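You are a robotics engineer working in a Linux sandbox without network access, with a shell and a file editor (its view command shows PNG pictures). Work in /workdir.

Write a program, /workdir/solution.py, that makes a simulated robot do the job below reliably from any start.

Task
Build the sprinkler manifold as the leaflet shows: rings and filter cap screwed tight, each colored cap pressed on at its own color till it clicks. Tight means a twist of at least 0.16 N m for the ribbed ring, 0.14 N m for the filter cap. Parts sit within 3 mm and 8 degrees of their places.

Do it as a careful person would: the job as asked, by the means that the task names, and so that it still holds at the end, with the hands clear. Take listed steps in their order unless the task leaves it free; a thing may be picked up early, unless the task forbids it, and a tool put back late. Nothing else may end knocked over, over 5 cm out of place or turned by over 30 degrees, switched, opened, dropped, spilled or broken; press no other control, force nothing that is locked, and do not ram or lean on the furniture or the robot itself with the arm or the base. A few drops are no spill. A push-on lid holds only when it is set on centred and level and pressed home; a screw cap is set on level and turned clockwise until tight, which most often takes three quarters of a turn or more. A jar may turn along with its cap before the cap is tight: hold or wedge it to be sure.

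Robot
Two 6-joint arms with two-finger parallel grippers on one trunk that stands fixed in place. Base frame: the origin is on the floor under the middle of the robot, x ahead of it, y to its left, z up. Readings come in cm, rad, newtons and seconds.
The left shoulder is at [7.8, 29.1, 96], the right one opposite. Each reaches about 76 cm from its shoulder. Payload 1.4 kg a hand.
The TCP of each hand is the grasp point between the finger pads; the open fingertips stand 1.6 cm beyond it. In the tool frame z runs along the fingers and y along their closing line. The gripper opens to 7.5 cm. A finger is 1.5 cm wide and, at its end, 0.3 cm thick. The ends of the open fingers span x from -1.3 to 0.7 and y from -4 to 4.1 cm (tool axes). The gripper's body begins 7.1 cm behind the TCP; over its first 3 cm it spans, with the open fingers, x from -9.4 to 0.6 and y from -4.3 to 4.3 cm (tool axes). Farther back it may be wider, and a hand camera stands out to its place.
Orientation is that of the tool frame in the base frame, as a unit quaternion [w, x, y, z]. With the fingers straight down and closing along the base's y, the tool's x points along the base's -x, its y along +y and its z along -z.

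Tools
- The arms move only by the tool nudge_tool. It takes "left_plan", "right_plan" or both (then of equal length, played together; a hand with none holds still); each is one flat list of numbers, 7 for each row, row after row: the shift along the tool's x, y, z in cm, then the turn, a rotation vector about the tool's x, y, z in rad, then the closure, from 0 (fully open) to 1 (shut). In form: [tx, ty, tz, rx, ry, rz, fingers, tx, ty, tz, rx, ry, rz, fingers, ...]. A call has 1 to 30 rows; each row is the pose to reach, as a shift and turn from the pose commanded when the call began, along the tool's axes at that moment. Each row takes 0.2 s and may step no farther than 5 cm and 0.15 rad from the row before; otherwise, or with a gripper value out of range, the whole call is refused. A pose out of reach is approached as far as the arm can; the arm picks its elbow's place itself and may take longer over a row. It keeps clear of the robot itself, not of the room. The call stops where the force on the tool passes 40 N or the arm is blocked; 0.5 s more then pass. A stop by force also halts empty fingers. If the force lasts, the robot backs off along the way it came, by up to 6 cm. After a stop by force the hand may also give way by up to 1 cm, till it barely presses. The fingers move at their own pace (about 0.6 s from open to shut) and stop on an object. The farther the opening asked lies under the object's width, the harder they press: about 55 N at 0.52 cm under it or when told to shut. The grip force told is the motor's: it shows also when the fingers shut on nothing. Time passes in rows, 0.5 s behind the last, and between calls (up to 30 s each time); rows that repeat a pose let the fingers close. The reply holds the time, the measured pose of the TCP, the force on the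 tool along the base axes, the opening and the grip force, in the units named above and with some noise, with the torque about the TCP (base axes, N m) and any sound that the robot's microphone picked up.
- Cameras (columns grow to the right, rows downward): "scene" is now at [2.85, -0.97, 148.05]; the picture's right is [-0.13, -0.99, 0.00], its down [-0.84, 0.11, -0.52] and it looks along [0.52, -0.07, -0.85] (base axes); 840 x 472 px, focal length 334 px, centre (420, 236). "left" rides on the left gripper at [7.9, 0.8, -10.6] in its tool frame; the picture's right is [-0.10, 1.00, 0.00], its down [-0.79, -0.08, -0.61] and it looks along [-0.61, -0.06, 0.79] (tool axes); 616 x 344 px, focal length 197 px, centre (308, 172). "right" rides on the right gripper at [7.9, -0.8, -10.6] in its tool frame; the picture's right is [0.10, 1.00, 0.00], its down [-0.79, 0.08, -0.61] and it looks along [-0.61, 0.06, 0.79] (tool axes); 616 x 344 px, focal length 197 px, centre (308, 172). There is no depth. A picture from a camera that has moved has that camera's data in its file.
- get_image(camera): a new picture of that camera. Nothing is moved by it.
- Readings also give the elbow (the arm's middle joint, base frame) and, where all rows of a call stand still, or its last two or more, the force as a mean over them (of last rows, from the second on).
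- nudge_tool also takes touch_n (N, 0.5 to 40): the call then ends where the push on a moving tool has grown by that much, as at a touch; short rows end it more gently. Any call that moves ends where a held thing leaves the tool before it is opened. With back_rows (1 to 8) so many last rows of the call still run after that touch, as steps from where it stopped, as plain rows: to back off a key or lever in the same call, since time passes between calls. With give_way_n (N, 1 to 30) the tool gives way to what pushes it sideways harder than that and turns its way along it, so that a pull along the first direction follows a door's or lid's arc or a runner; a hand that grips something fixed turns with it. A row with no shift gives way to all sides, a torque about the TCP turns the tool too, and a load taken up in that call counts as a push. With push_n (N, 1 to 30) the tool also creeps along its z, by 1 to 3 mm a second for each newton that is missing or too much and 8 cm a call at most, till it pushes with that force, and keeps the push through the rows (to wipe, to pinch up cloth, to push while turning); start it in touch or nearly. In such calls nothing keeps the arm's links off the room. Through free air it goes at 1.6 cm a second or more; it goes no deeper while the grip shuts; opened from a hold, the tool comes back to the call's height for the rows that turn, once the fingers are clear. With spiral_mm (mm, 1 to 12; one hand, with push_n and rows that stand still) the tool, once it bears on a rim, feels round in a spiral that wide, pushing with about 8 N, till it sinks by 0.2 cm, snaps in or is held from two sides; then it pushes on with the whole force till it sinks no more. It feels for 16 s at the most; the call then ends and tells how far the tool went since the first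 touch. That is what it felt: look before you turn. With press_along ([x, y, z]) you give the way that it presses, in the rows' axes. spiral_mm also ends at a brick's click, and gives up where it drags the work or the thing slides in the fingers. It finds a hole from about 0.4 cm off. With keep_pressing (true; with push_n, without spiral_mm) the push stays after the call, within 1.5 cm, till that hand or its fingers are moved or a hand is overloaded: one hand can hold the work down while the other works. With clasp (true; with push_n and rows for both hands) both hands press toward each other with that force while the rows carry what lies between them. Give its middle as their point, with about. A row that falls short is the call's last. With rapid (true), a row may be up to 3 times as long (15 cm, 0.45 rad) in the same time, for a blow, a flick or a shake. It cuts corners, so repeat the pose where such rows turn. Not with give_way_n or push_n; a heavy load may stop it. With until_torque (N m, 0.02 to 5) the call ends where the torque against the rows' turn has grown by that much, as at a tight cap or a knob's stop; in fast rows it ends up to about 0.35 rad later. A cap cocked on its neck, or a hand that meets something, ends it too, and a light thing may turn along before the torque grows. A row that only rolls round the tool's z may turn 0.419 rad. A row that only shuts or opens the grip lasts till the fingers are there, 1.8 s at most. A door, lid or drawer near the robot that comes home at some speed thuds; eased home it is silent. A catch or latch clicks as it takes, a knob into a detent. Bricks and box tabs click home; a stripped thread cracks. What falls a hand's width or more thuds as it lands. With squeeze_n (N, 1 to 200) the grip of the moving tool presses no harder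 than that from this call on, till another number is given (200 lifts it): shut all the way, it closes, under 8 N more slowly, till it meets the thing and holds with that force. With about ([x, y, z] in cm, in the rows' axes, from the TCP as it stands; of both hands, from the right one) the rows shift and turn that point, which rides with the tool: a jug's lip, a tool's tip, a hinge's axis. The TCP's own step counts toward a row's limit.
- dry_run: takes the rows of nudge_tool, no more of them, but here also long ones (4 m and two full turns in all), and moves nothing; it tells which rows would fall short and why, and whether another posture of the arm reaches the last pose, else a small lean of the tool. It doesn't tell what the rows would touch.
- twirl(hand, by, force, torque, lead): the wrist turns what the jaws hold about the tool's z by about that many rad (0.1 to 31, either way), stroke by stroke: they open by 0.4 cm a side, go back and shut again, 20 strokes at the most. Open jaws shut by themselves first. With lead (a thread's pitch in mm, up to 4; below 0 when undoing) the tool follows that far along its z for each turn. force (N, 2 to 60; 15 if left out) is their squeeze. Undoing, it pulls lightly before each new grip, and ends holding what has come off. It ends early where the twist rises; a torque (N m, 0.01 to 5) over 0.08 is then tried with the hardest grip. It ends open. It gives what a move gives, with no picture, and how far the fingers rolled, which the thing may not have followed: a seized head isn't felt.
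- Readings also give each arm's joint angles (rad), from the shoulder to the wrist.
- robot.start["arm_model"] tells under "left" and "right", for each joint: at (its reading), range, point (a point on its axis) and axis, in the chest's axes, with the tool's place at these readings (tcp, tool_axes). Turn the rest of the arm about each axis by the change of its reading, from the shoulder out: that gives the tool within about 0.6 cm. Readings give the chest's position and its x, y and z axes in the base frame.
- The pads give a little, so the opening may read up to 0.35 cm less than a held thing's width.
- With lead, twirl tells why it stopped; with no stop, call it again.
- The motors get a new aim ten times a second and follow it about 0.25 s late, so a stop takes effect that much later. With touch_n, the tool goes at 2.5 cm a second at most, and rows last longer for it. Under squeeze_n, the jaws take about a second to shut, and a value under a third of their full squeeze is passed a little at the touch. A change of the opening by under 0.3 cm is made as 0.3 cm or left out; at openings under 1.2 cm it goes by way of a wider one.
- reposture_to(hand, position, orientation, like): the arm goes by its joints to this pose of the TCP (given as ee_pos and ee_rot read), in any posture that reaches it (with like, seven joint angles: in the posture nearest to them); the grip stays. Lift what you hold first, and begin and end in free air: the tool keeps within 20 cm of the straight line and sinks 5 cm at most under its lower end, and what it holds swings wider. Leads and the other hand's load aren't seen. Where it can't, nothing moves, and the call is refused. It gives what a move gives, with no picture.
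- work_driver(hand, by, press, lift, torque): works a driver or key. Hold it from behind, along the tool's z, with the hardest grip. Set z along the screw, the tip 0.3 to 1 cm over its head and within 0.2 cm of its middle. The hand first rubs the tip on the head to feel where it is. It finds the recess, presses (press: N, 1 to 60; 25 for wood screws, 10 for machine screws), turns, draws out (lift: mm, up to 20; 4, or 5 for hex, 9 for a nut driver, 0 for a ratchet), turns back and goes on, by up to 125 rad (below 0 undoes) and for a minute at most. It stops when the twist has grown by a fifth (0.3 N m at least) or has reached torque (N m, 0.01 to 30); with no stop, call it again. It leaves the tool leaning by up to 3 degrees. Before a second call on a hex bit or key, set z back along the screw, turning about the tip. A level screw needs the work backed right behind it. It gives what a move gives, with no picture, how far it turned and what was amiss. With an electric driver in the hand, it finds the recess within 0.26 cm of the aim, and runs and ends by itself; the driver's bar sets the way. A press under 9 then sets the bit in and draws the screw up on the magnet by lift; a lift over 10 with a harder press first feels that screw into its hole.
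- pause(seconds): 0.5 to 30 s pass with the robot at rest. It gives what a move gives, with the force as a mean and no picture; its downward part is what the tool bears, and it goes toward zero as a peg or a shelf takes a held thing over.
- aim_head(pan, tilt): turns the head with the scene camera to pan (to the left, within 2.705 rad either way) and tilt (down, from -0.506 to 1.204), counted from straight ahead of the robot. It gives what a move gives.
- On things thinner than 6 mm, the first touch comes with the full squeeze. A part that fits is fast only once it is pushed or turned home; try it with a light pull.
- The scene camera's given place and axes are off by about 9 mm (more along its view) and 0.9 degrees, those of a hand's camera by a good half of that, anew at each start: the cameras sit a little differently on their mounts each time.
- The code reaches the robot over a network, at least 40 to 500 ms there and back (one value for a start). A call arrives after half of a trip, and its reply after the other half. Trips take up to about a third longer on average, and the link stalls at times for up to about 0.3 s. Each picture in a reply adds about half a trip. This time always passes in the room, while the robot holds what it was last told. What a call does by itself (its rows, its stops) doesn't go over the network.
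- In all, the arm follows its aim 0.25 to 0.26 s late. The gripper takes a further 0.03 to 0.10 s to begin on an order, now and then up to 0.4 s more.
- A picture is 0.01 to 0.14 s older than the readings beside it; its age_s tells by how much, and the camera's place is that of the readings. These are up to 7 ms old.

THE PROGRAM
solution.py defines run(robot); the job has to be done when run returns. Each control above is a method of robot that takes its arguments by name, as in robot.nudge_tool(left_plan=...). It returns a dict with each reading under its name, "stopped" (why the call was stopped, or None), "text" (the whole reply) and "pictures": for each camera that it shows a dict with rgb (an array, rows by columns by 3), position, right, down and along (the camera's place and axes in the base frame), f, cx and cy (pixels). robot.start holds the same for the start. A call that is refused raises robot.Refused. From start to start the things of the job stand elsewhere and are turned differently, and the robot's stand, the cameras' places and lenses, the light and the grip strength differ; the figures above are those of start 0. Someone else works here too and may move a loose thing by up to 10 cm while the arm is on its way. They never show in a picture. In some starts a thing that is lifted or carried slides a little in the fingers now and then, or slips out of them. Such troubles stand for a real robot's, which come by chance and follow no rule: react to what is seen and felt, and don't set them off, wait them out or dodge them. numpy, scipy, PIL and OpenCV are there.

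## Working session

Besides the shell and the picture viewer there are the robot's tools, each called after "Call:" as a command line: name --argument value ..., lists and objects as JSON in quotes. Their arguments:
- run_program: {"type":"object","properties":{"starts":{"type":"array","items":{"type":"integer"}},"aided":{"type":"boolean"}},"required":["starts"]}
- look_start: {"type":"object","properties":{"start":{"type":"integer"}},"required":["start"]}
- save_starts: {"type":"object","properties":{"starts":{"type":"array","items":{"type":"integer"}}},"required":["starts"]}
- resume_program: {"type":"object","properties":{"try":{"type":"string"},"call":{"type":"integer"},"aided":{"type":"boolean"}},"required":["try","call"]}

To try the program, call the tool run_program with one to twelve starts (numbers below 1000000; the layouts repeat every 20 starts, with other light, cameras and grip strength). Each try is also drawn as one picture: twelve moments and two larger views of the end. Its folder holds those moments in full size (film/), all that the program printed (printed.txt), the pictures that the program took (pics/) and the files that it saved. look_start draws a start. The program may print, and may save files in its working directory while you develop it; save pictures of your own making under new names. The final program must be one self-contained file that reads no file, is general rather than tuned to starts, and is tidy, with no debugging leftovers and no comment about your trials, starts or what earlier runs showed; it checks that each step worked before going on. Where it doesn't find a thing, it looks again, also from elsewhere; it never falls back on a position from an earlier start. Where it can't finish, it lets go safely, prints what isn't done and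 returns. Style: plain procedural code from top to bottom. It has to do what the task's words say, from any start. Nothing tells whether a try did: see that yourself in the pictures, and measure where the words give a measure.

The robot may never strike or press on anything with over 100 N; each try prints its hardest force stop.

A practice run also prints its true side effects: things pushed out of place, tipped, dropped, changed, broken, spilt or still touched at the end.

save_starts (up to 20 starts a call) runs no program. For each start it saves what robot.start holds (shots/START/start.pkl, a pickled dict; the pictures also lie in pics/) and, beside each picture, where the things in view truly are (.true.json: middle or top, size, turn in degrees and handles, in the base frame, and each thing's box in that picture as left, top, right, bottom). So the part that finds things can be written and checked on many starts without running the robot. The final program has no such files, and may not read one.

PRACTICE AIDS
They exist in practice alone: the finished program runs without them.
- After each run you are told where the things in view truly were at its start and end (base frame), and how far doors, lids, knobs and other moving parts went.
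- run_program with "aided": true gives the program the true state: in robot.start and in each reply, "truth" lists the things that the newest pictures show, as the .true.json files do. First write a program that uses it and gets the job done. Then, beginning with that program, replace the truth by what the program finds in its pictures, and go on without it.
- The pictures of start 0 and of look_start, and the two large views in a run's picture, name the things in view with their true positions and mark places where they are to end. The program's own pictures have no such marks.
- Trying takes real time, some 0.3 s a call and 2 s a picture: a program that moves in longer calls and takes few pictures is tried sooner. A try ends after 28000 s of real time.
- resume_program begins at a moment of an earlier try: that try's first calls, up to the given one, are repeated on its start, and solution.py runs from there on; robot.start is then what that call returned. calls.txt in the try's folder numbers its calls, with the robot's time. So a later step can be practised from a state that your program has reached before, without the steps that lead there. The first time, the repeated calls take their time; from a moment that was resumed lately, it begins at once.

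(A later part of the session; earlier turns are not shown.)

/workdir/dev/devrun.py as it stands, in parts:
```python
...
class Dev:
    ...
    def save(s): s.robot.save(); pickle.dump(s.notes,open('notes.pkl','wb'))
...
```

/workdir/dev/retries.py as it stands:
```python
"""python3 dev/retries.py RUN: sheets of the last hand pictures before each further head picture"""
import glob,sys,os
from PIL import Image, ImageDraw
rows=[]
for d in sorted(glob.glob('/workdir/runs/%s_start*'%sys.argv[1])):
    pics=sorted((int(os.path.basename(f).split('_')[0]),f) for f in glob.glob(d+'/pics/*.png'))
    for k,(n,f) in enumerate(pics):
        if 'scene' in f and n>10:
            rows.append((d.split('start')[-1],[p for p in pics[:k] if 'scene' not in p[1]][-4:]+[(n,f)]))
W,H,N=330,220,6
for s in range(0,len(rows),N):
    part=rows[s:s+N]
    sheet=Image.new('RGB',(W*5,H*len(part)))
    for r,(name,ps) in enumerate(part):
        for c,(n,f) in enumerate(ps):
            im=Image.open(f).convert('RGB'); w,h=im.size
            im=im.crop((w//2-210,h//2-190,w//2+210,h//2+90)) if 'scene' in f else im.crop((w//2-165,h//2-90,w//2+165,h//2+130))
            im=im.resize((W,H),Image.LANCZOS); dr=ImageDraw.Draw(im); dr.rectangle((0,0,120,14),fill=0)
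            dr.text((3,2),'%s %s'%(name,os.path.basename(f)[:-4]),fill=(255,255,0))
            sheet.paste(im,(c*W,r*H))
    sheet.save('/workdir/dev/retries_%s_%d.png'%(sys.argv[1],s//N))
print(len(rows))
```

View /workdir/dev/retries_056_0.png

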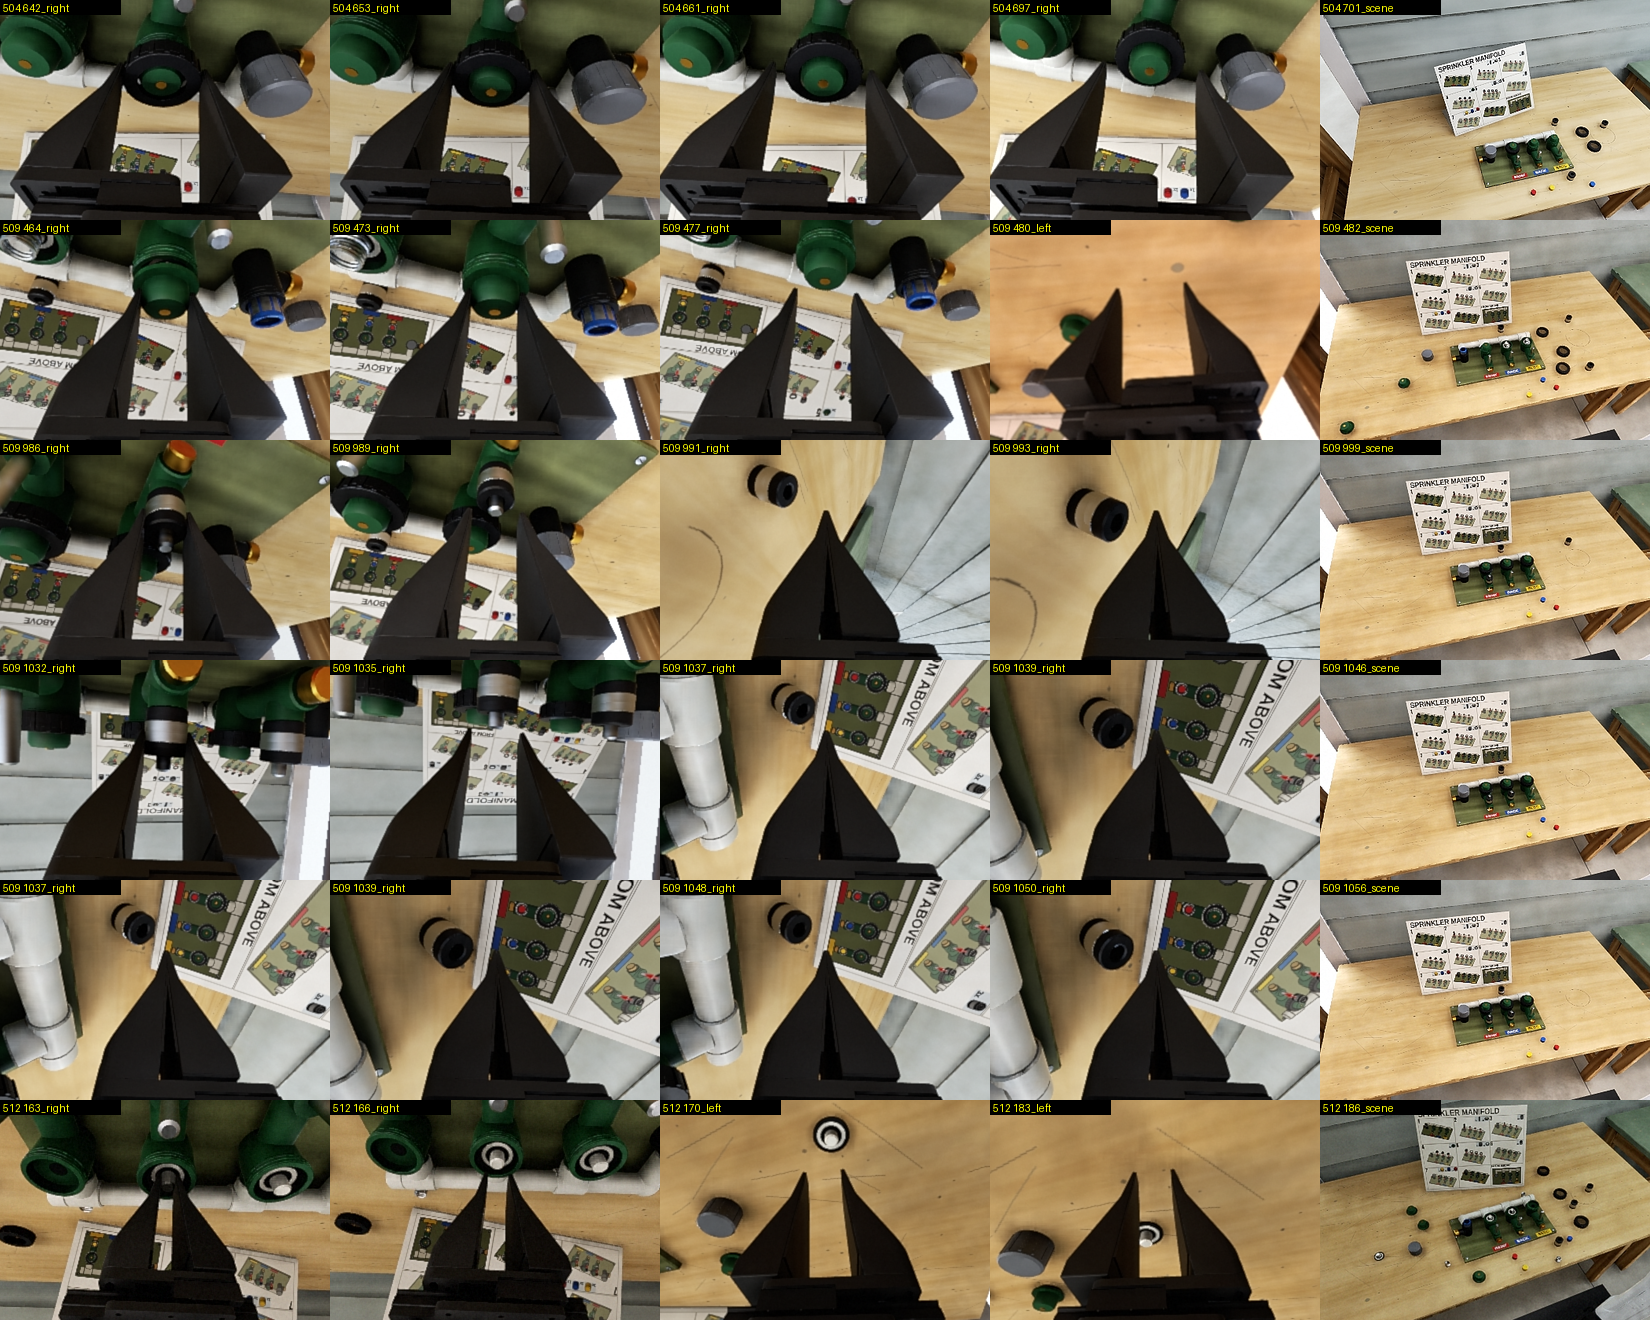

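View /workdir/dev/retries_056_1.png

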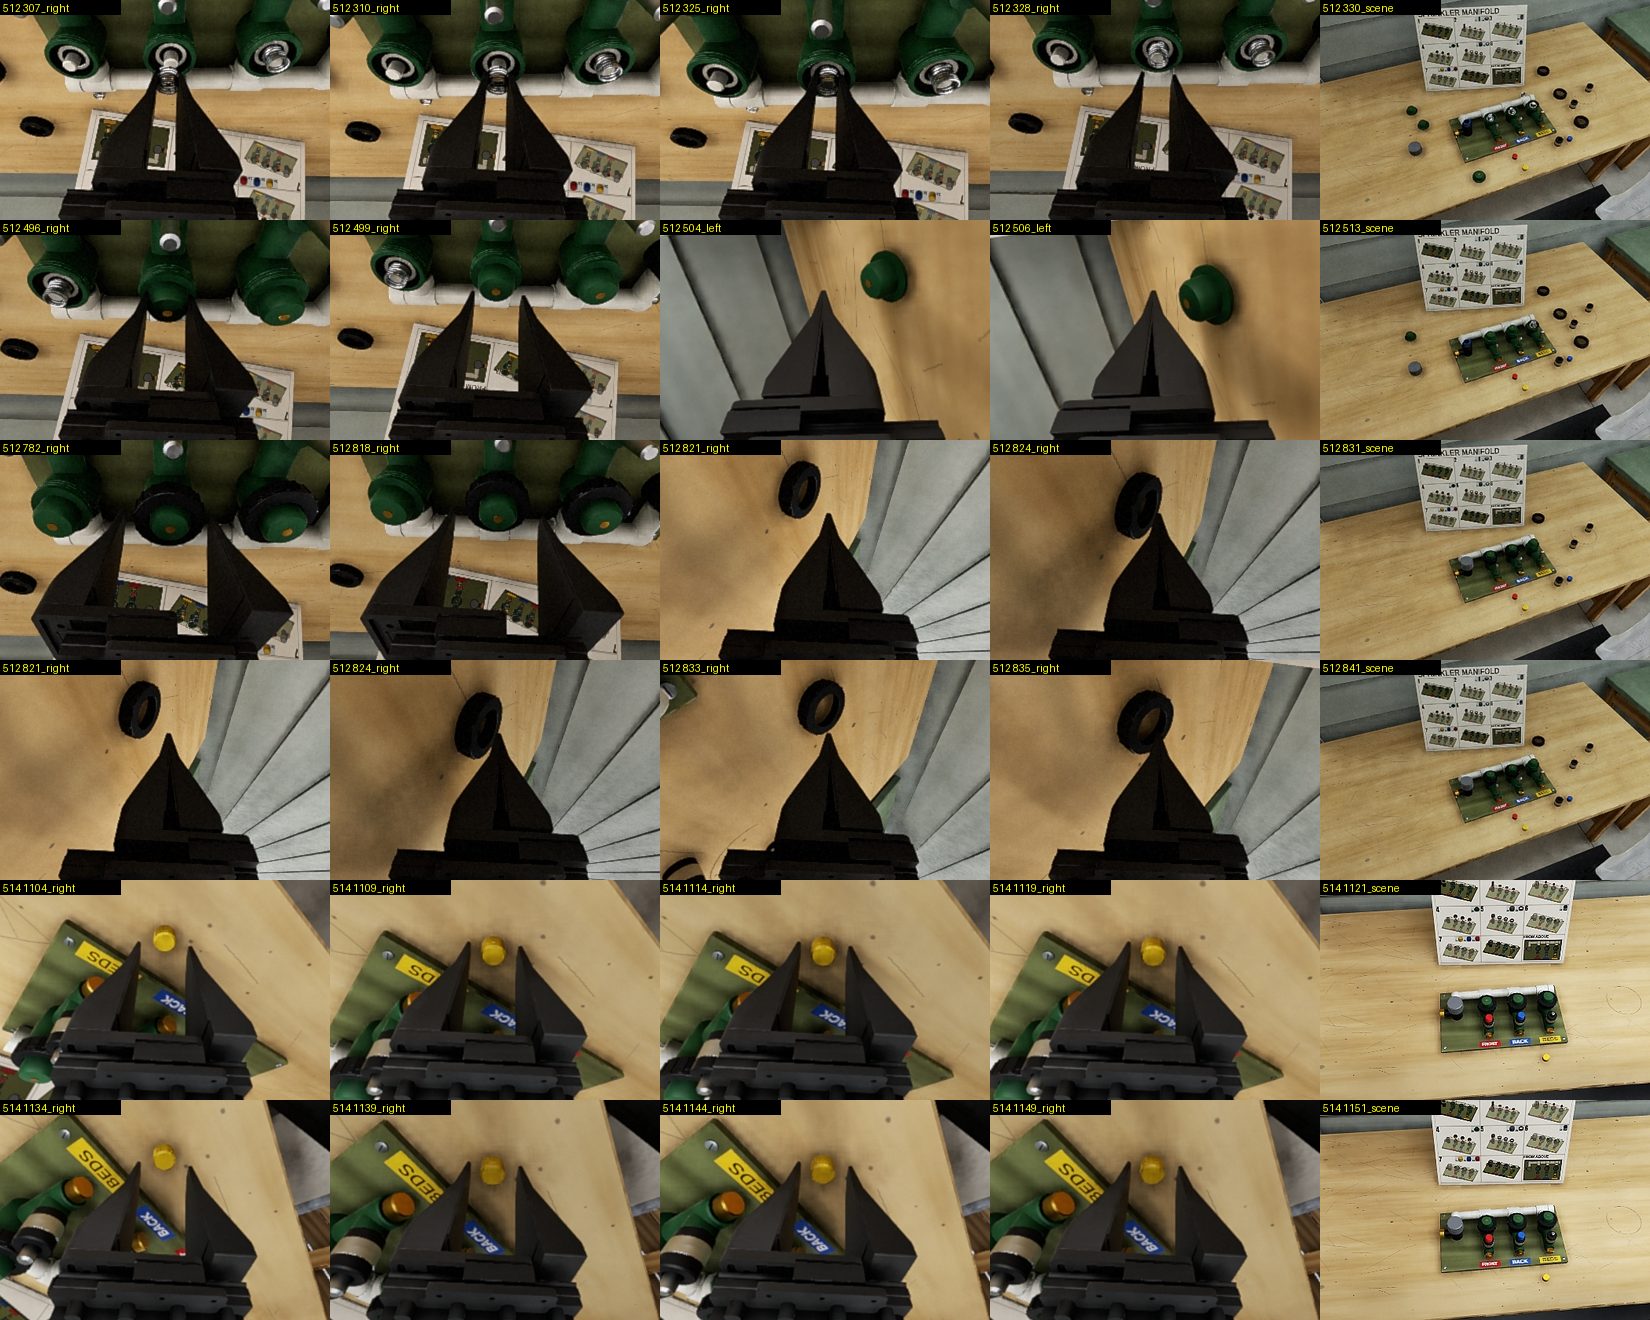

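View /workdir/dev/retries_056_2.png

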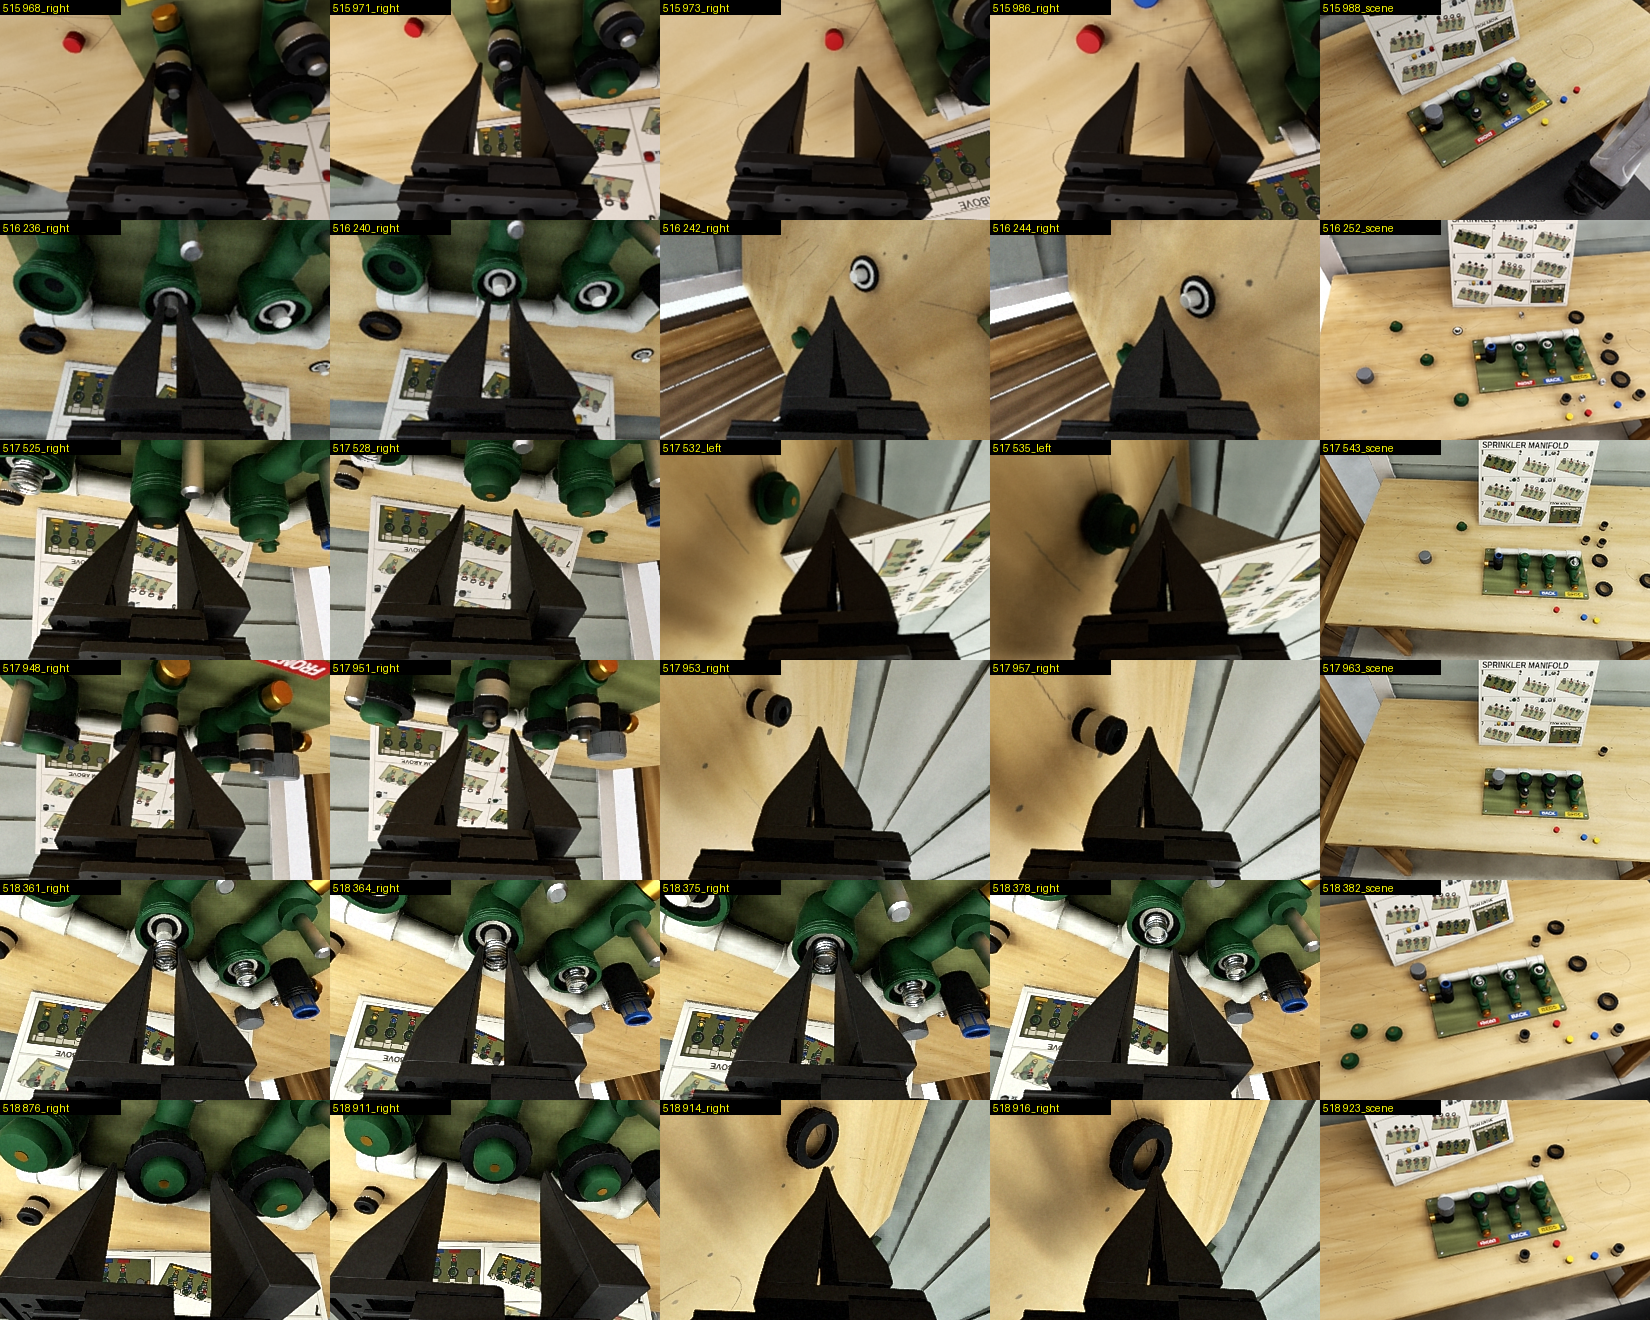

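Call:
run_program --starts '[500,501,502,503,505,506,507,508,510,511]'

```text
start 500: the program ran to its end; ended at 2123 s after 1119 calls; force stops 0; side effects: none; picture: runs/057_start500/film.png
truly, at the start (base frame, cm): valve diaphragm middle [48.3, 21.3, 74.8], turned 151.0 degrees; valve spring middle [35.2, 12.6, 74.8], turned 22.0 degrees; valve bonnet middle [35.8, -0.4, 75.3], turned 65.0 degrees; solenoid coil middle [34.4, -10.7, 75.5], turned 156.0 degrees; valve diaphragm middle [49.3, 14.0, 74.8], turned -108.0 degrees; valve spring middle [66.4, -21.6, 74.8], turned 136.0 degrees; valve bonnet middle [77.0, 25.1, 75.3], turned -143.0 degrees; solenoid coil middle [40.4, -51.7, 75.5], turned 127.0 degrees; valve diaphragm middle [58.6, 28.9, 74.8], turned -154.0 degrees; valve spring middle [38.8, -25.1, 74.8], turned -170.0 degrees; valve bonnet middle [77.0, 13.8, 75.3], turned 40.0 degrees; solenoid coil middle [57.9, -39.8, 75.5], turned -153.0 degrees; filter screen middle [64.8, 15.5, 76.8], turned 4.0 degrees; ribbed ring middle [42.7, -42.1, 74.7], turned 164.0 degrees; red zone cap middle [34.3, -25.2, 74.7], turned -141.0 degrees; ribbed ring middle [57.5, -51.6, 74.7], turned -29.0 degrees
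truly, at the end (base frame, cm): valve bonnet middle [54.0, -10.0, 80.9], turned 41.0 degrees; solenoid coil middle [48.0, -10.1, 80.3], turned 146.0 degrees; valve bonnet middle [54.1, -18.7, 80.9], turned 120.0 degrees; solenoid coil middle [48.0, -18.7, 80.3], turned 176.0 degrees; valve bonnet middle [53.9, -27.4, 80.9], turned -59.0 degrees; solenoid coil middle [48.0, -27.4, 80.3], turned -138.0 degrees; ribbed ring middle [54.0, -10.0, 80.2], turned -158.0 degrees; red zone cap middle [48.0, -10.0, 82.6], turned -126.0 degrees; ribbed ring middle [54.0, -18.7, 80.1], turned -20.0 degrees; blue zone cap middle [48.0, -18.7, 82.6], turned -83.0 degrees; ribbed ring middle [54.0, -27.4, 80.1], turned 116.0 degrees; yellow zone cap middle [48.0, -27.4, 82.6], turned -1.0 degrees; filter cap middle [54.0, -1.0, 80.8], turned -129.0 degrees
The manifold is built.

start 501: the program ran to its end; ended at 1928 s after 1201 calls; force stops 0; side effects: none; picture: runs/057_start501/film.png
truly, at the start (base frame, cm): valve diaphragm middle [63.1, 9.0, 74.8], turned 147.0 degrees; valve spring middle [37.8, 7.9, 74.8], turned -148.0 degrees; valve bonnet middle [45.5, 23.2, 75.3], turned -24.0 degrees; solenoid coil middle [34.9, -43.4, 75.5], turned -77.0 degrees; valve diaphragm middle [39.5, -21.8, 74.8], turned -54.0 degrees; valve spring middle [57.3, 6.5, 74.8], turned 19.0 degrees; valve bonnet middle [36.1, -9.3, 75.3], turned -140.0 degrees; solenoid coil middle [61.1, -58.7, 75.5], turned -134.0 degrees; valve diaphragm middle [53.8, 29.3, 74.8], turned -167.0 degrees; valve spring middle [66.5, -9.4, 74.8], turned -119.0 degrees; valve bonnet middle [48.7, 11.7, 75.3], turned -26.0 degrees; solenoid coil middle [44.5, -50.6, 75.5],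 turned -133.0 degrees; filter screen middle [52.9, 4.2, 76.8], turned -10.0 degrees; ribbed ring middle [46.4, -42.2, 74.7], turned 47.0 degrees; red zone cap middle [37.5, -37.8, 74.7], turned 7.0 degrees; ribbed ring middle [54.4, -51.2, 74.7], turned 109.0 degrees
truly, at the end (base frame, cm): valve bonnet middle [54.1, -32.4, 80.9], turned -107.0 degrees; solenoid coil middle [48.0, -23.7, 80.3], turned -43.0 degrees; valve bonnet middle [54.0, -15.0, 80.9], turned -156.0 degrees; solenoid coil middle [47.9, -32.4, 80.3], turned -109.0 degrees; valve bonnet middle [53.9, -23.7, 80.9], turned -64.0 degrees; solenoid coil middle [48.0, -15.0, 80.3], turned -88.0 degrees; ribbed ring middle [54.0, -15.0, 80.2], turned 81.0 degrees; red zone cap middle [48.0, -15.0, 82.6], turned 38.0 degrees; ribbed ring middle [54.0, -23.7, 80.1], turned 112.0 degrees; blue zone cap middle [48.0, -23.7, 82.6], turned 87.0 degrees; ribbed ring middle [54.0, -32.4, 80.1], turned 162.0 degrees; yellow zone cap middle [48.0, -32.4, 82.6], turned -48.0 degrees; filter cap middle [54.0, -6.0, 80.8], turned -87.0 degrees
The manifold is built.

start 502: the program ran to its end; ended at 2191 s after 1235 calls; force stops 2, the hardest at 40 N; side effects: none; picture: runs/057_start502/film.png
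truly, at the start (base frame, cm): valve diaphragm middle [40.6, -3.2, 74.8], turned -132.0 degrees; valve spring middle [49.5, 14.4, 74.8], turned 177.0 degrees; valve bonnet middle [47.3, 41.6, 75.3], turned -176.0 degrees; solenoid coil middle [49.9, -45.6, 75.5], turned 178.0 degrees; valve diaphragm middle [69.1, 22.4, 74.8], turned -139.0 degrees; valve spring middle [48.3, 20.7, 74.8], turned -114.0 degrees; valve bonnet middle [56.6, 35.8, 75.3], turned -112.0 degrees; solenoid coil middle [58.2, -45.0, 75.5], turned -78.0 degrees; valve diaphragm middle [57.3, 15.6, 74.8], turned -119.0 degrees; valve spring middle [73.3, -24.6, 74.8], turned 145.0 degrees; valve bonnet middle [44.9, 30.2, 75.3], turned 15.0 degrees; solenoid coil middle [75.2, -47.1, 75.5], turned -22.0 degrees; filter screen middle [69.0, 15.1, 76.8], turned 3.0 degrees; ribbed ring middle [43.1, -37.9, 74.7], turned -109.0 degrees; red zone cap middle [43.9, -26.5, 74.7], turned -12.0 degrees; ribbed ring middle [57.3, -36.9, 74.7], turned -91.0 degrees
truly, at the end (base frame, cm): valve bonnet middle [59.1, -5.0, 80.9], turned 126.0 degrees; solenoid coil middle [53.0, -13.7, 80.3], turned -143.0 degrees; valve bonnet middle [59.1, -22.4, 80.9], turned -158.0 degrees; solenoid coil middle [53.1, -5.0, 80.3], turned -34.0 degrees; valve bonnet middle [58.9, -13.7, 80.9], turned -58.0 degrees; solenoid coil middle [53.1, -22.4, 80.3], turned -1.0 degrees; ribbed ring middle [59.0, -13.7, 80.1], turned -116.0 degrees; red zone cap middle [53.0, -5.0, 82.6], turned 8.0 degrees; ribbed ring middle [59.0, -5.0, 80.1], turned -91.0 degrees; blue zone cap middle [53.0, -13.7, 82.6], turned 2.0 degrees; ribbed ring middle [59.0, -22.4, 80.1], turned -18.0 degrees; yellow zone cap middle [53.0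, -22.4, 82.6], turned -97.0 degrees; filter cap middle [59.0, 4.0, 80.8], turned -150.0 degrees
The manifold is built.

start 503: the program ran to its end; ended at 1822 s after 1091 calls; force stops 0; side effects: none; picture: runs/057_start503/film.png
truly, at the start (base frame, cm): valve diaphragm middle [37.5, 5.1, 74.8], turned -114.0 degrees; valve spring middle [31.7, 5.0, 74.8], turned -53.0 degrees; valve bonnet middle [33.9, 13.7, 75.3], turned 163.0 degrees; solenoid coil middle [32.3, -45.8, 75.5], turned 41.0 degrees; valve diaphragm middle [32.4, -11.2, 74.8], turned 54.0 degrees; valve spring middle [30.8, -19.1, 74.8], turned -88.0 degrees; valve bonnet middle [55.4, 27.2, 75.3], turned 150.0 degrees; solenoid coil middle [39.9, -52.7, 75.5], turned -86.0 degrees; valve diaphragm middle [74.4, 8.9, 74.8], turned 23.0 degrees; valve spring middle [27.3, -34.2, 74.8], turned 167.0 degrees; valve bonnet middle [53.1, 15.7, 75.3], turned -16.0 degrees; solenoid coil middle [54.4, -48.8, 75.5], turned 50.0 degrees; filter screen middle [60.7, -5.1, 76.8], turned -86.0 degrees; ribbed ring middle [43.6, -43.4, 74.7], turned -26.0 degrees; red zone cap middle [33.7, -29.9, 74.7], turned 52.0 degrees; ribbed ring middle [59.2, -40.1, 74.7], turned 68.0 degrees
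truly, at the end (base frame, cm): valve bonnet middle [49.0, -15.1, 80.9], turned 120.0 degrees; solenoid coil middle [43.0, -23.8, 80.3], turned 82.0 degrees; valve bonnet middle [48.9, -32.4, 80.9], turned 66.0 degrees; solenoid coil middle [43.0, -15.0, 80.3], turned -28.0 degrees; valve spring middle [48.9, -32.5, 80.4], turned 139.0 degrees; valve bonnet middle [49.0, -23.8, 80.9], turned -74.0 degrees; solenoid coil middle [43.0, -32.4, 80.3], turned 69.0 degrees; ribbed ring middle [49.0, -15.0, 80.1], turned -17.0 degrees; red zone cap middle [43.0, -15.0, 82.6], turned 51.0 degrees; ribbed ring middle [49.0, -23.7, 80.2], turned 79.0 degrees; blue zone cap middle [43.0, -23.7, 82.6], turned -64.0 degrees; ribbed ring middle [49.0, -32.4, 80.2], turned 2.0 degrees; yellow zone cap middle [43.0, -32.4, 82.6], turned -78.0 degrees; filter cap middle [49.0, -6.0, 80.8], turned -24.0 degrees
The manifold is built.

start 505: the program ran to its end; ended at 2041 s after 1215 calls; force stops 0; side effects: sv cap yellow on the floor; picture: runs/057_start505/film.png
truly, at the start (base frame, cm): valve diaphragm middle [38.3, -3.8, 74.8], turned 83.0 degrees; valve spring middle [36.6, 13.1, 74.8], turned 179.0 degrees; valve bonnet middle [76.6, 15.4, 75.3], turned -75.0 degrees; solenoid coil middle [42.5, -52.1, 75.5], turned 175.0 degrees; valve diaphragm middle [60.5, 20.5, 74.8], turned -15.0 degrees; valve spring middle [38.6, 5.4, 74.8], turned -142.0 degrees; valve bonnet middle [52.1, 19.3, 75.3], turned 20.0 degrees; solenoid coil middle [38.0, -15.7, 75.5], turned -63.0 degrees; valve diaphragm middle [67.7, 12.5, 74.8], turned 106.0 degrees; valve spring middle [37.8, -10.1, 74.8], turned -17.0 degrees; valve bonnet middle [66.7, 5.0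, 75.3], turned -174.0 degrees; solenoid coil middle [73.6, -40.9, 75.5], turned 48.0 degrees; filter screen middle [40.5, 22.7, 76.8], turned 35.0 degrees; ribbed ring middle [41.1, -43.7, 74.7], turned -89.0 degrees; red zone cap middle [49.7, -37.6, 74.7], turned 33.0 degrees; ribbed ring middle [51.3, -50.1, 74.7], turned 81.0 degrees
truly, at the end (base frame, cm): valve bonnet middle [54.0, -27.4, 80.9], turned -178.0 degrees; solenoid coil middle [48.0, -18.7, 80.3], turned -140.0 degrees; valve bonnet middle [54.0, -10.0, 80.9], turned -36.0 degrees; solenoid coil middle [48.0, -10.0, 80.3], turned -60.0 degrees; valve bonnet middle [53.9, -18.7, 80.9], turned 137.0 degrees; solenoid coil middle [48.0, -27.4, 80.3], turned 75.0 degrees; ribbed ring middle [54.0, -18.7, 80.1], turned -81.0 degrees; red zone cap middle [48.0, -10.0, 82.6], turned 68.0 degrees; ribbed ring middle [54.0, -10.0, 80.2], turned 122.0 degrees; blue zone cap middle [48.0, -18.7, 82.6], turned -153.0 degrees; ribbed ring middle [54.0, -27.4, 80.2], turned 119.0 degrees; filter cap middle [54.0, -1.0, 80.8], turned 143.0 degrees
Not done: yellow cap

start 506: the program ran to its end; ended at 1802 s after 1108 calls; force stops 0; side effects: none; picture: runs/057_start506/film.png
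truly, at the start (base frame, cm): valve diaphragm middle [57.3, 10.1, 74.8], turned -133.0 degrees; valve spring middle [34.2, -15.9, 74.8], turned 110.0 degrees; valve bonnet middle [35.4, 8.6, 75.3], turned 61.0 degrees; solenoid coil middle [48.4, -52.9, 75.5], turned -19.0 degrees; valve diaphragm middle [60.3, -16.3, 74.8], turned 82.0 degrees; valve spring middle [34.0, -4.0, 74.8], turned 18.0 degrees; valve bonnet middle [36.9, 32.1, 75.3], turned 64.0 degrees; solenoid coil middle [64.1, -46.0, 75.5], turned -13.0 degrees; valve diaphragm middle [30.9, 19.1, 74.8], turned 85.0 degrees; valve spring middle [27.7, -44.1, 74.8], turned -4.0 degrees; valve bonnet middle [47.8, 24.4, 75.3], turned 46.0 degrees; solenoid coil middle [56.2, -44.1, 75.5], turned -76.0 degrees; filter screen middle [58.8, 31.4, 76.8], turned -50.0 degrees; ribbed ring middle [38.7, -43.3, 74.7], turned -84.0 degrees; red zone cap middle [32.4, -26.7, 74.7], turned 47.0 degrees; ribbed ring middle [51.6, -35.4, 74.7], turned 85.0 degrees
truly, at the end (base frame, cm): valve bonnet middle [48.9, -10.1, 80.9], turned 29.0 degrees; solenoid coil middle [43.0, -10.0, 80.3], turned 44.0 degrees; valve bonnet middle [48.9, -18.6, 80.9], turned -33.0 degrees; solenoid coil middle [43.0, -27.4, 80.3], turned 8.0 degrees; valve bonnet middle [49.0, -27.5, 80.9], turned -39.0 degrees; solenoid coil middle [43.0, -18.7, 80.3], turned -41.0 degrees; ribbed ring middle [49.0, -10.0, 80.1], turned -78.0 degrees; red zone cap middle [43.0, -10.0, 82.6], turned 69.0 degrees; ribbed ring middle [49.0, -27.4, 80.1], turned 122.0 degrees; blue zone cap middle [43.0, -18.7, 82.6], turned 8.0 degrees; ribbed ring middle [49.0, -18.7, 80.1], turned -134.0 degrees; yellow zone cap middle [43.0, -27.4,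 82.6], turned -180.0 degrees; filter cap middle [49.0, -1.0, 80.8], turned 118.0 degrees
The manifold is built.

start 507: the program ran to its end; ended at 2217 s after 1198 calls; force stops 0; side effects: none; picture: runs/057_start507/film.png
truly, at the start (base frame, cm): valve diaphragm middle [34.6, -25.5, 74.8], turned 84.0 degrees; valve spring middle [65.6, -18.7, 74.8], turned 25.0 degrees; valve bonnet middle [58.3, 21.2, 75.3], turned 111.0 degrees; solenoid coil middle [42.9, -50.6, 75.5], turned 71.0 degrees; valve diaphragm middle [56.7, 12.5, 74.8], turned 100.0 degrees; valve spring middle [41.7, 2.4, 74.8], turned -98.0 degrees; valve bonnet middle [63.2, 5.5, 75.3], turned 152.0 degrees; solenoid coil middle [57.6, -63.0, 75.5], turned -128.0 degrees; valve diaphragm middle [35.4, -1.2, 74.8], turned 98.0 degrees; valve spring middle [48.2, -55.0, 74.8], turned 174.0 degrees; valve bonnet middle [42.4, 10.4, 75.3], turned -64.0 degrees; solenoid coil middle [53.8, -54.5, 75.5], turned -172.0 degrees; filter screen middle [35.6, -12.2, 76.8], turned 89.0 degrees; ribbed ring middle [42.0, -42.4, 74.7], turned -82.0 degrees; red zone cap middle [37.6, -36.1, 74.7], turned -27.0 degrees; ribbed ring middle [55.7, -45.0, 74.7], turned -179.0 degrees
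truly, at the end (base frame, cm): valve bonnet middle [54.0, -23.7, 80.9], turned 37.0 degrees; solenoid coil middle [47.9, -15.0, 80.3], turned 117.0 degrees; valve bonnet middle [54.0, -32.4, 80.9], turned 81.0 degrees; solenoid coil middle [48.1, -32.4, 80.3], turned -99.0 degrees; valve bonnet middle [54.0, -15.0, 80.9], turned -93.0 degrees; solenoid coil middle [47.9, -23.7, 80.3], turned -136.0 degrees; filter screen middle [54.1, -6.0, 79.0], turned 86.0 degrees; ribbed ring middle [54.0, -23.7, 80.1], turned -84.0 degrees; red zone cap middle [48.0, -15.0, 82.6], turned 2.0 degrees; ribbed ring middle [54.0, -15.0, 80.2], turned -146.0 degrees; blue zone cap middle [48.0, -23.7, 82.6], turned 81.0 degrees; ribbed ring middle [54.0, -32.4, 80.2], turned -32.0 degrees; yellow zone cap middle [48.0, -32.4, 82.6], turned -137.0 degrees; filter cap middle [54.0, -6.0, 80.8], turned -138.0 degrees
The manifold is built.

start 508: the program ran to its end; ended at 1800 s after 1113 calls; force stops 0; side effects: none; picture: runs/057_start508/film.png
truly, at the start (base frame, cm): valve diaphragm middle [30.3, 10.3, 74.8], turned 147.0 degrees; valve spring middle [32.5, 0.6, 74.8], turned -28.0 degrees; valve bonnet middle [51.0, 4.7, 75.3], turned 119.0 degrees; solenoid coil middle [29.4, -53.5, 75.5], turned 142.0 degrees; valve diaphragm middle [65.8, 8.4, 74.8], turned 154.0 degrees; valve spring middle [60.6, -21.6, 74.8], turned 73.0 degrees; valve bonnet middle [63.6, -4.9, 75.3], turned 6.0 degrees; solenoid coil middle [32.6, -59.5, 75.5], turned 168.0 degrees; valve diaphragm middle [45.1, 24.0, 74.8], turned 60.0 degrees; valve spring middle [33.7, -7.6, 74.8], turned 96.0 degrees; valve bonnet middle [31.3, 27.0, 75.3], turned -35.0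 degrees; solenoid coil middle [66.0, -47.7, 75.5], turned 26.0 degrees; filter screen middle [56.1, 26.6, 76.8], turned 85.0 degrees; ribbed ring middle [38.2, -45.5, 74.7], turned -108.0 degrees; red zone cap middle [34.3, -34.1, 74.7], turned -175.0 degrees; ribbed ring middle [52.3, -44.7, 74.7], turned 85.0 degrees
truly, at the end (base frame, cm): valve bonnet middle [49.1, -15.1, 80.9], turned 97.0 degrees; solenoid coil middle [42.9, -15.0, 80.3], turned -151.0 degrees; valve bonnet middle [49.0, -32.5, 80.9], turned -18.0 degrees; solenoid coil middle [43.0, -23.7, 80.3], turned -133.0 degrees; valve bonnet middle [48.9, -23.7, 80.9], turned -102.0 degrees; solenoid coil middle [43.1, -32.4, 80.3], turned 38.0 degrees; ribbed ring middle [49.0, -23.7, 80.1], turned -101.0 degrees; red zone cap middle [43.0, -15.0, 82.6], turned -123.0 degrees; ribbed ring middle [49.0, -32.4, 80.1], turned 71.0 degrees; blue zone cap middle [43.0, -23.7, 82.6], turned -103.0 degrees; ribbed ring middle [49.0, -15.0, 80.1], turned -41.0 degrees; yellow zone cap middle [43.0, -32.4, 82.6], turned 12.0 degrees; filter cap middle [49.0, -6.0, 80.8], turned 50.0 degrees
The manifold is built.

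start 510: the program ran to its end; ended at 2397 s after 1146 calls; force stops 0; side effects: none; picture: runs/057_start510/film.png
truly, at the start (base frame, cm): valve diaphragm middle [35.5, 2.2, 74.8], turned 0.0 degrees; valve spring middle [40.2, -14.3, 74.8], turned -99.0 degrees; valve bonnet middle [41.7, 31.4, 75.3], turned 122.0 degrees; solenoid coil middle [55.9, -53.1, 75.5], turned -63.0 degrees; valve diaphragm middle [34.1, 10.8, 74.8], turned 90.0 degrees; valve spring middle [33.0, -17.4, 74.8], turned 52.0 degrees; valve bonnet middle [45.0, 17.1, 75.3], turned 88.0 degrees; solenoid coil middle [66.2, -47.0, 75.5], turned -14.0 degrees; valve diaphragm middle [59.2, 26.1, 74.8], turned -23.0 degrees; valve spring middle [69.1, -10.6, 74.8], turned -128.0 degrees; valve bonnet middle [76.1, 16.0, 75.3], turned -11.0 degrees; solenoid coil middle [34.7, -32.1, 75.5], turned 16.0 degrees; filter screen middle [65.2, 16.5, 76.8], turned -89.0 degrees; ribbed ring middle [44.1, -39.9, 74.7], turned 113.0 degrees; red zone cap middle [37.4, -26.9, 74.7], turned 30.0 degrees; ribbed ring middle [54.4, -34.6, 74.7], turned -135.0 degrees
truly, at the end (base frame, cm): valve bonnet middle [54.0, -13.7, 80.9], turned 56.0 degrees; solenoid coil middle [48.0, -13.7, 80.3], turned -18.0 degrees; valve bonnet middle [54.0, -5.1, 80.9], turned 69.0 degrees; solenoid coil middle [48.0, -22.4, 80.3], turned 11.0 degrees; valve bonnet middle [54.0, -22.4, 80.9], turned -97.0 degrees; solenoid coil middle [48.0, -5.0, 80.3], turned 51.0 degrees; ribbed ring middle [54.0, -5.0, 80.1], turned 130.0 degrees; red zone cap middle [48.0, -5.0, 82.6], turned 54.0 degrees; ribbed ring middle [54.0, -13.7, 80.2], turned -117.0 degrees; blue zone cap middle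 [48.0, -13.7, 82.6], turned -52.0 degrees; ribbed ring middle [54.0, -22.4, 80.2], turned 164.0 degrees; yellow zone cap middle [48.0, -22.4, 82.6], turned -165.0 degrees; filter cap middle [54.0, 4.0, 80.8], turned 73.0 degrees
The manifold is built.

start 511: the program ran to its end; ended at 1733 s after 1119 calls; force stops 0; side effects: none; picture: runs/057_start511/film.png
truly, at the start (base frame, cm): valve diaphragm middle [59.3, 22.1, 74.8], turned -143.0 degrees; valve spring middle [29.3, -25.6, 74.8], turned -83.0 degrees; valve bonnet middle [31.6, -17.6, 75.3], turned 71.0 degrees; solenoid coil middle [56.3, -55.0, 75.5], turned -37.0 degrees; valve diaphragm middle [28.5, 15.4, 74.8], turned -104.0 degrees; valve spring middle [32.0, -11.4, 74.8], turned 167.0 degrees; valve bonnet middle [68.5, 15.1, 75.3], turned -99.0 degrees; valve diaphragm middle [51.1, 14.7, 74.8], turned -7.0 degrees; valve spring middle [37.9, 0.9, 74.8], turned 134.0 degrees; valve bonnet middle [60.1, 9.5, 75.3], turned -124.0 degrees; solenoid coil middle [63.1, -65.5, 75.5], turned -10.0 degrees; filter screen middle [44.2, 5.2, 76.8], turned 1.0 degrees; ribbed ring middle [37.4, -52.6, 74.7], turned -28.0 degrees; red zone cap middle [31.0, -45.1, 74.7], turned -168.0 degrees; ribbed ring middle [48.5, -52.0, 74.7], turned -85.0 degrees; blue zone cap middle [27.6, -38.5, 74.7], turned 105.0 degrees
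truly, at the end (base frame, cm): valve bonnet middle [49.0, -20.1, 80.9], turned 60.0 degrees; solenoid coil middle [43.0, -28.7, 80.3], turned -9.0 degrees; valve bonnet middle [49.0, -37.4, 80.9], turned 136.0 degrees; solenoid coil middle [42.9, -20.0, 80.3], turned 154.0 degrees; valve bonnet middle [49.0, -28.7, 80.9], turned 142.0 degrees; solenoid coil middle [43.0, -37.3, 80.3], turned 14.0 degrees; filter screen middle [48.9, -10.9, 79.0], turned -18.0 degrees; ribbed ring middle [49.0, -28.7, 80.1], turned -21.0 degrees; red zone cap middle [43.0, -20.0, 82.6], turned -125.0 degrees; ribbed ring middle [49.0, -20.0, 80.2], turned -55.0 degrees; blue zone cap middle [43.0, -28.7, 82.6], turned 121.0 degrees; ribbed ring middle [49.0, -37.4, 80.2], turned 15.0 degrees; yellow zone cap middle [43.0, -37.4, 82.6], turned -101.0 degrees; filter cap middle [49.0, -11.0, 80.8], turned -134.0 degrees
The manifold is built.
```

```bash
cd /workdir && for d in runs/057_start*; do echo "$d: scene pics: $(ls $d/pics | grep scene | grep png | sed 's/_scene.png//g' | sort -n | tr '\n' ' ')"; done; python3 dev/retries.py 057; ls runs/057_start505/pics | grep png | sort -n | tail -40 | tr '\n' ' '; sed -n '1165,1215p' runs/057_start505/calls.txt | tr '\n' ';'; cat dev/calls.py | head -30
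```

```text
runs/057_start500: scene pics: 000 006 463 531 
runs/057_start501: scene pics: 000 006 632 757 
runs/057_start502: scene pics: 000 006 094 1122 
runs/057_start503: scene pics: 000 006 200 
runs/057_start505: scene pics: 000 006 325 376 597 1237 1238 
runs/057_start506: scene pics: 000 006 
runs/057_start507: scene pics: 000 006 369 393 473 1011 
runs/057_start508: scene pics: 000 006 
runs/057_start510: scene pics: 000 007 108 556 
runs/057_start511: scene pics: 000 006 892 
19
1090_right.png 1093_right.png 1095_right.png 1098_right.png 1111_right.png 1118_right.png 1120_right.png 1132_right.png 1135_right.png 1138_right.png 1140_right.png 1143_right.png 1157_right.png 1167_right.png 1169_right.png 1179_right.png 1181_right.png 1183_right.png 1186_right.png 1188_right.png 1191_right.png 1204_right.png 1216_right.png 1237_scene.png 1238_scene.png 1240_right.png 1242_right.png 1244_right.png 1246_right.png 1249_left.png 1252_right.png 1255_left.png 1258_right.png 1261_left.png 1264_right.png 1267_left.png 1270_right.png 1273_left.png 1276_right.png 1280_left.png 1165 1921.0 s nudge_tool;1166 1922.2 s nudge_tool;1167 1923.3 s nudge_tool;1168 1924.5 s nudge_tool;1169 1925.7 s nudge_tool;1170 1927.5 s nudge_tool;1171 1931.5 s nudge_tool;1172 1931.6 s get_image;1173 1933.0 s get_image;1174 1939.4 s nudge_tool;1175 1939.5 s get_image;1176 1941.8 s nudge_tool;1177 1941.8 s get_image;1178 1944.1 s nudge_tool;1179 1944.2 s get_image;1180 1947.3 s nudge_tool;1181 1947.4 s get_image;1182 1952.1 s nudge_tool;1183 1957.1 s nudge_tool;1184 1957.2 s get_image;1185 1962.7 s nudge_tool;1186 1966.5 s nudge_tool;1187 1966.7 s get_image;1188 1970.8 s nudge_tool;1189 1975.4 s nudge_tool;1190 1975.5 s get_image;1191 1980.6 s nudge_tool;1192 1983.6 s nudge_tool;1193 1983.7 s get_image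;1194 1987.0 s nudge_tool;1195 1991.4 s nudge_tool;1196 1991.5 s get_image;1197 1996.2 s nudge_tool;1198 2000.4 s nudge_tool;1199 2000.5 s get_image;1200 2005.0 s nudge_tool;1201 2009.2 s nudge_tool;1202 2009.3 s get_image;1203 2013.9 s nudge_tool;1204 2017.3 s nudge_tool;1205 2017.4 s get_image;1206 2021.0 s nudge_tool;1207 2024.6 s nudge_tool;1208 2024.7 s get_image;1209 2028.5 s nudge_tool;1210 2031.2 s nudge_tool;1211 2031.2 s get_image;1212 2034.0 s nudge_tool;1213 2037.2 s nudge_tool;1214 2037.3 s get_image;1215 2040.9 s nudge_tool;import sys; from show import *
run,a,b=sys.argv[1],int(sys.argv[2]),int(sys.argv[3]); h=sys.argv[4] if len(sys.argv)>4 else 'right'
log=pickle.load(open(f'/workdir/runs/{run}/log.pkl','rb')); prev=None
for i,(name,k,r) in enumerate(log):
    if name=='get_image':
        if a<=i<=b: print(i,'image')
        continue
    P=read_pose(r,h)
    if a<=i<=b and prev is not None:
        pl=np.reshape(k.get(h+'_plan',np.zeros(7)),(-1,7)); txt=r['text'].split('head pan')[-1].split('\n',1)[-1] if '\n' in r['text'].split('head pan')[-1] else ''
        print(i,len(pl),'cmd',(prev[:3,:3]@pl[-1,:3]*10).round(1),'got',((P-prev)[:3,3]*10).round(1),'rot',np.degrees(motion_between(prev,P)[3:]).round(1),'F',r[h+'_ft_force'],'M',r[h+'_moment'],r[h+'_opening'],{x:y for x,y in k.items() if 'plan' not in x} or '',txt.replace('(right hand)','').replace('the force on the tool changed by as much as was asked','touch').split('; the commanded')[0][:int(sys.argv[5]) if len(sys.argv)>5 else 80])
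    prev=P
```

```bash
cd /workdir && python3 - <<'E'
from PIL import Image, ImageDraw
d='/workdir/runs/057_start505/pics/'
names=['1183_right','1186_right','1188_right','1191_right','1204_right','1216_right','1237_scene','1240_right','1242_right']
W,H=616,344
sheet=Image.new('RGB',(W*3,H*3))
for k,n in enumerate(names):
    im=Image.open(d+n+'.png').convert('RGB').resize((W,H),Image.LANCZOS)
    dr=ImageDraw.Draw(im); dr.rectangle((0,0,90,14),fill=0); dr.text((3,2),n,fill=(255,255,0))
    sheet.paste(im,(k%3*W,k//3*H))
sheet.save('/workdir/dev/s505.png')
E
sed -n '1118,1174p' runs/057_start505/calls.txt | tr '\n' ';'
```

```text
1118 1863.2 s nudge_tool;1119 1863.2 s get_image;1120 1865.3 s nudge_tool;1121 1866.7 s nudge_tool;1122 1866.8 s get_image;1123 1871.8 s nudge_tool;1124 1871.9 s get_image;1125 1873.3 s nudge_tool;1126 1874.5 s nudge_tool;1127 1874.6 s get_image;1128 1876.0 s nudge_tool;1129 1877.2 s nudge_tool;1130 1878.4 s nudge_tool;1131 1879.6 s nudge_tool;1132 1880.8 s nudge_tool;1133 1882.0 s nudge_tool;1134 1883.2 s nudge_tool;1135 1884.4 s nudge_tool;1136 1885.6 s nudge_tool;1137 1886.8 s nudge_tool;1138 1888.0 s nudge_tool;1139 1888.1 s get_image;1140 1889.5 s nudge_tool;1141 1890.7 s nudge_tool;1142 1891.9 s nudge_tool;1143 1893.1 s nudge_tool;1144 1894.3 s nudge_tool;1145 1895.5 s nudge_tool;1146 1896.7 s nudge_tool;1147 1898.1 s nudge_tool;1148 1899.9 s nudge_tool;1149 1901.5 s nudge_tool;1150 1903.7 s nudge_tool;1151 1903.8 s get_image;1152 1905.4 s nudge_tool;1153 1906.6 s nudge_tool;1154 1907.8 s nudge_tool;1155 1909.0 s nudge_tool;1156 1910.2 s nudge_tool;1157 1911.4 s nudge_tool;1158 1912.6 s nudge_tool;1159 1913.8 s nudge_tool;1160 1915.0 s nudge_tool;1161 1916.2 s nudge_tool;1162 1917.4 s nudge_tool;1163 1918.6 s nudge_tool;1164 1919.8 s nudge_tool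;1165 1921.0 s nudge_tool;1166 1922.2 s nudge_tool;1167 1923.3 s nudge_tool;1168 1924.5 s nudge_tool;1169 1925.7 s nudge_tool;1170 1927.5 s nudge_tool;1171 1931.5 s nudge_tool;1172 1931.6 s get_image;1173 1933.0 s get_image;1174 1939.4 s nudge_tool;
```

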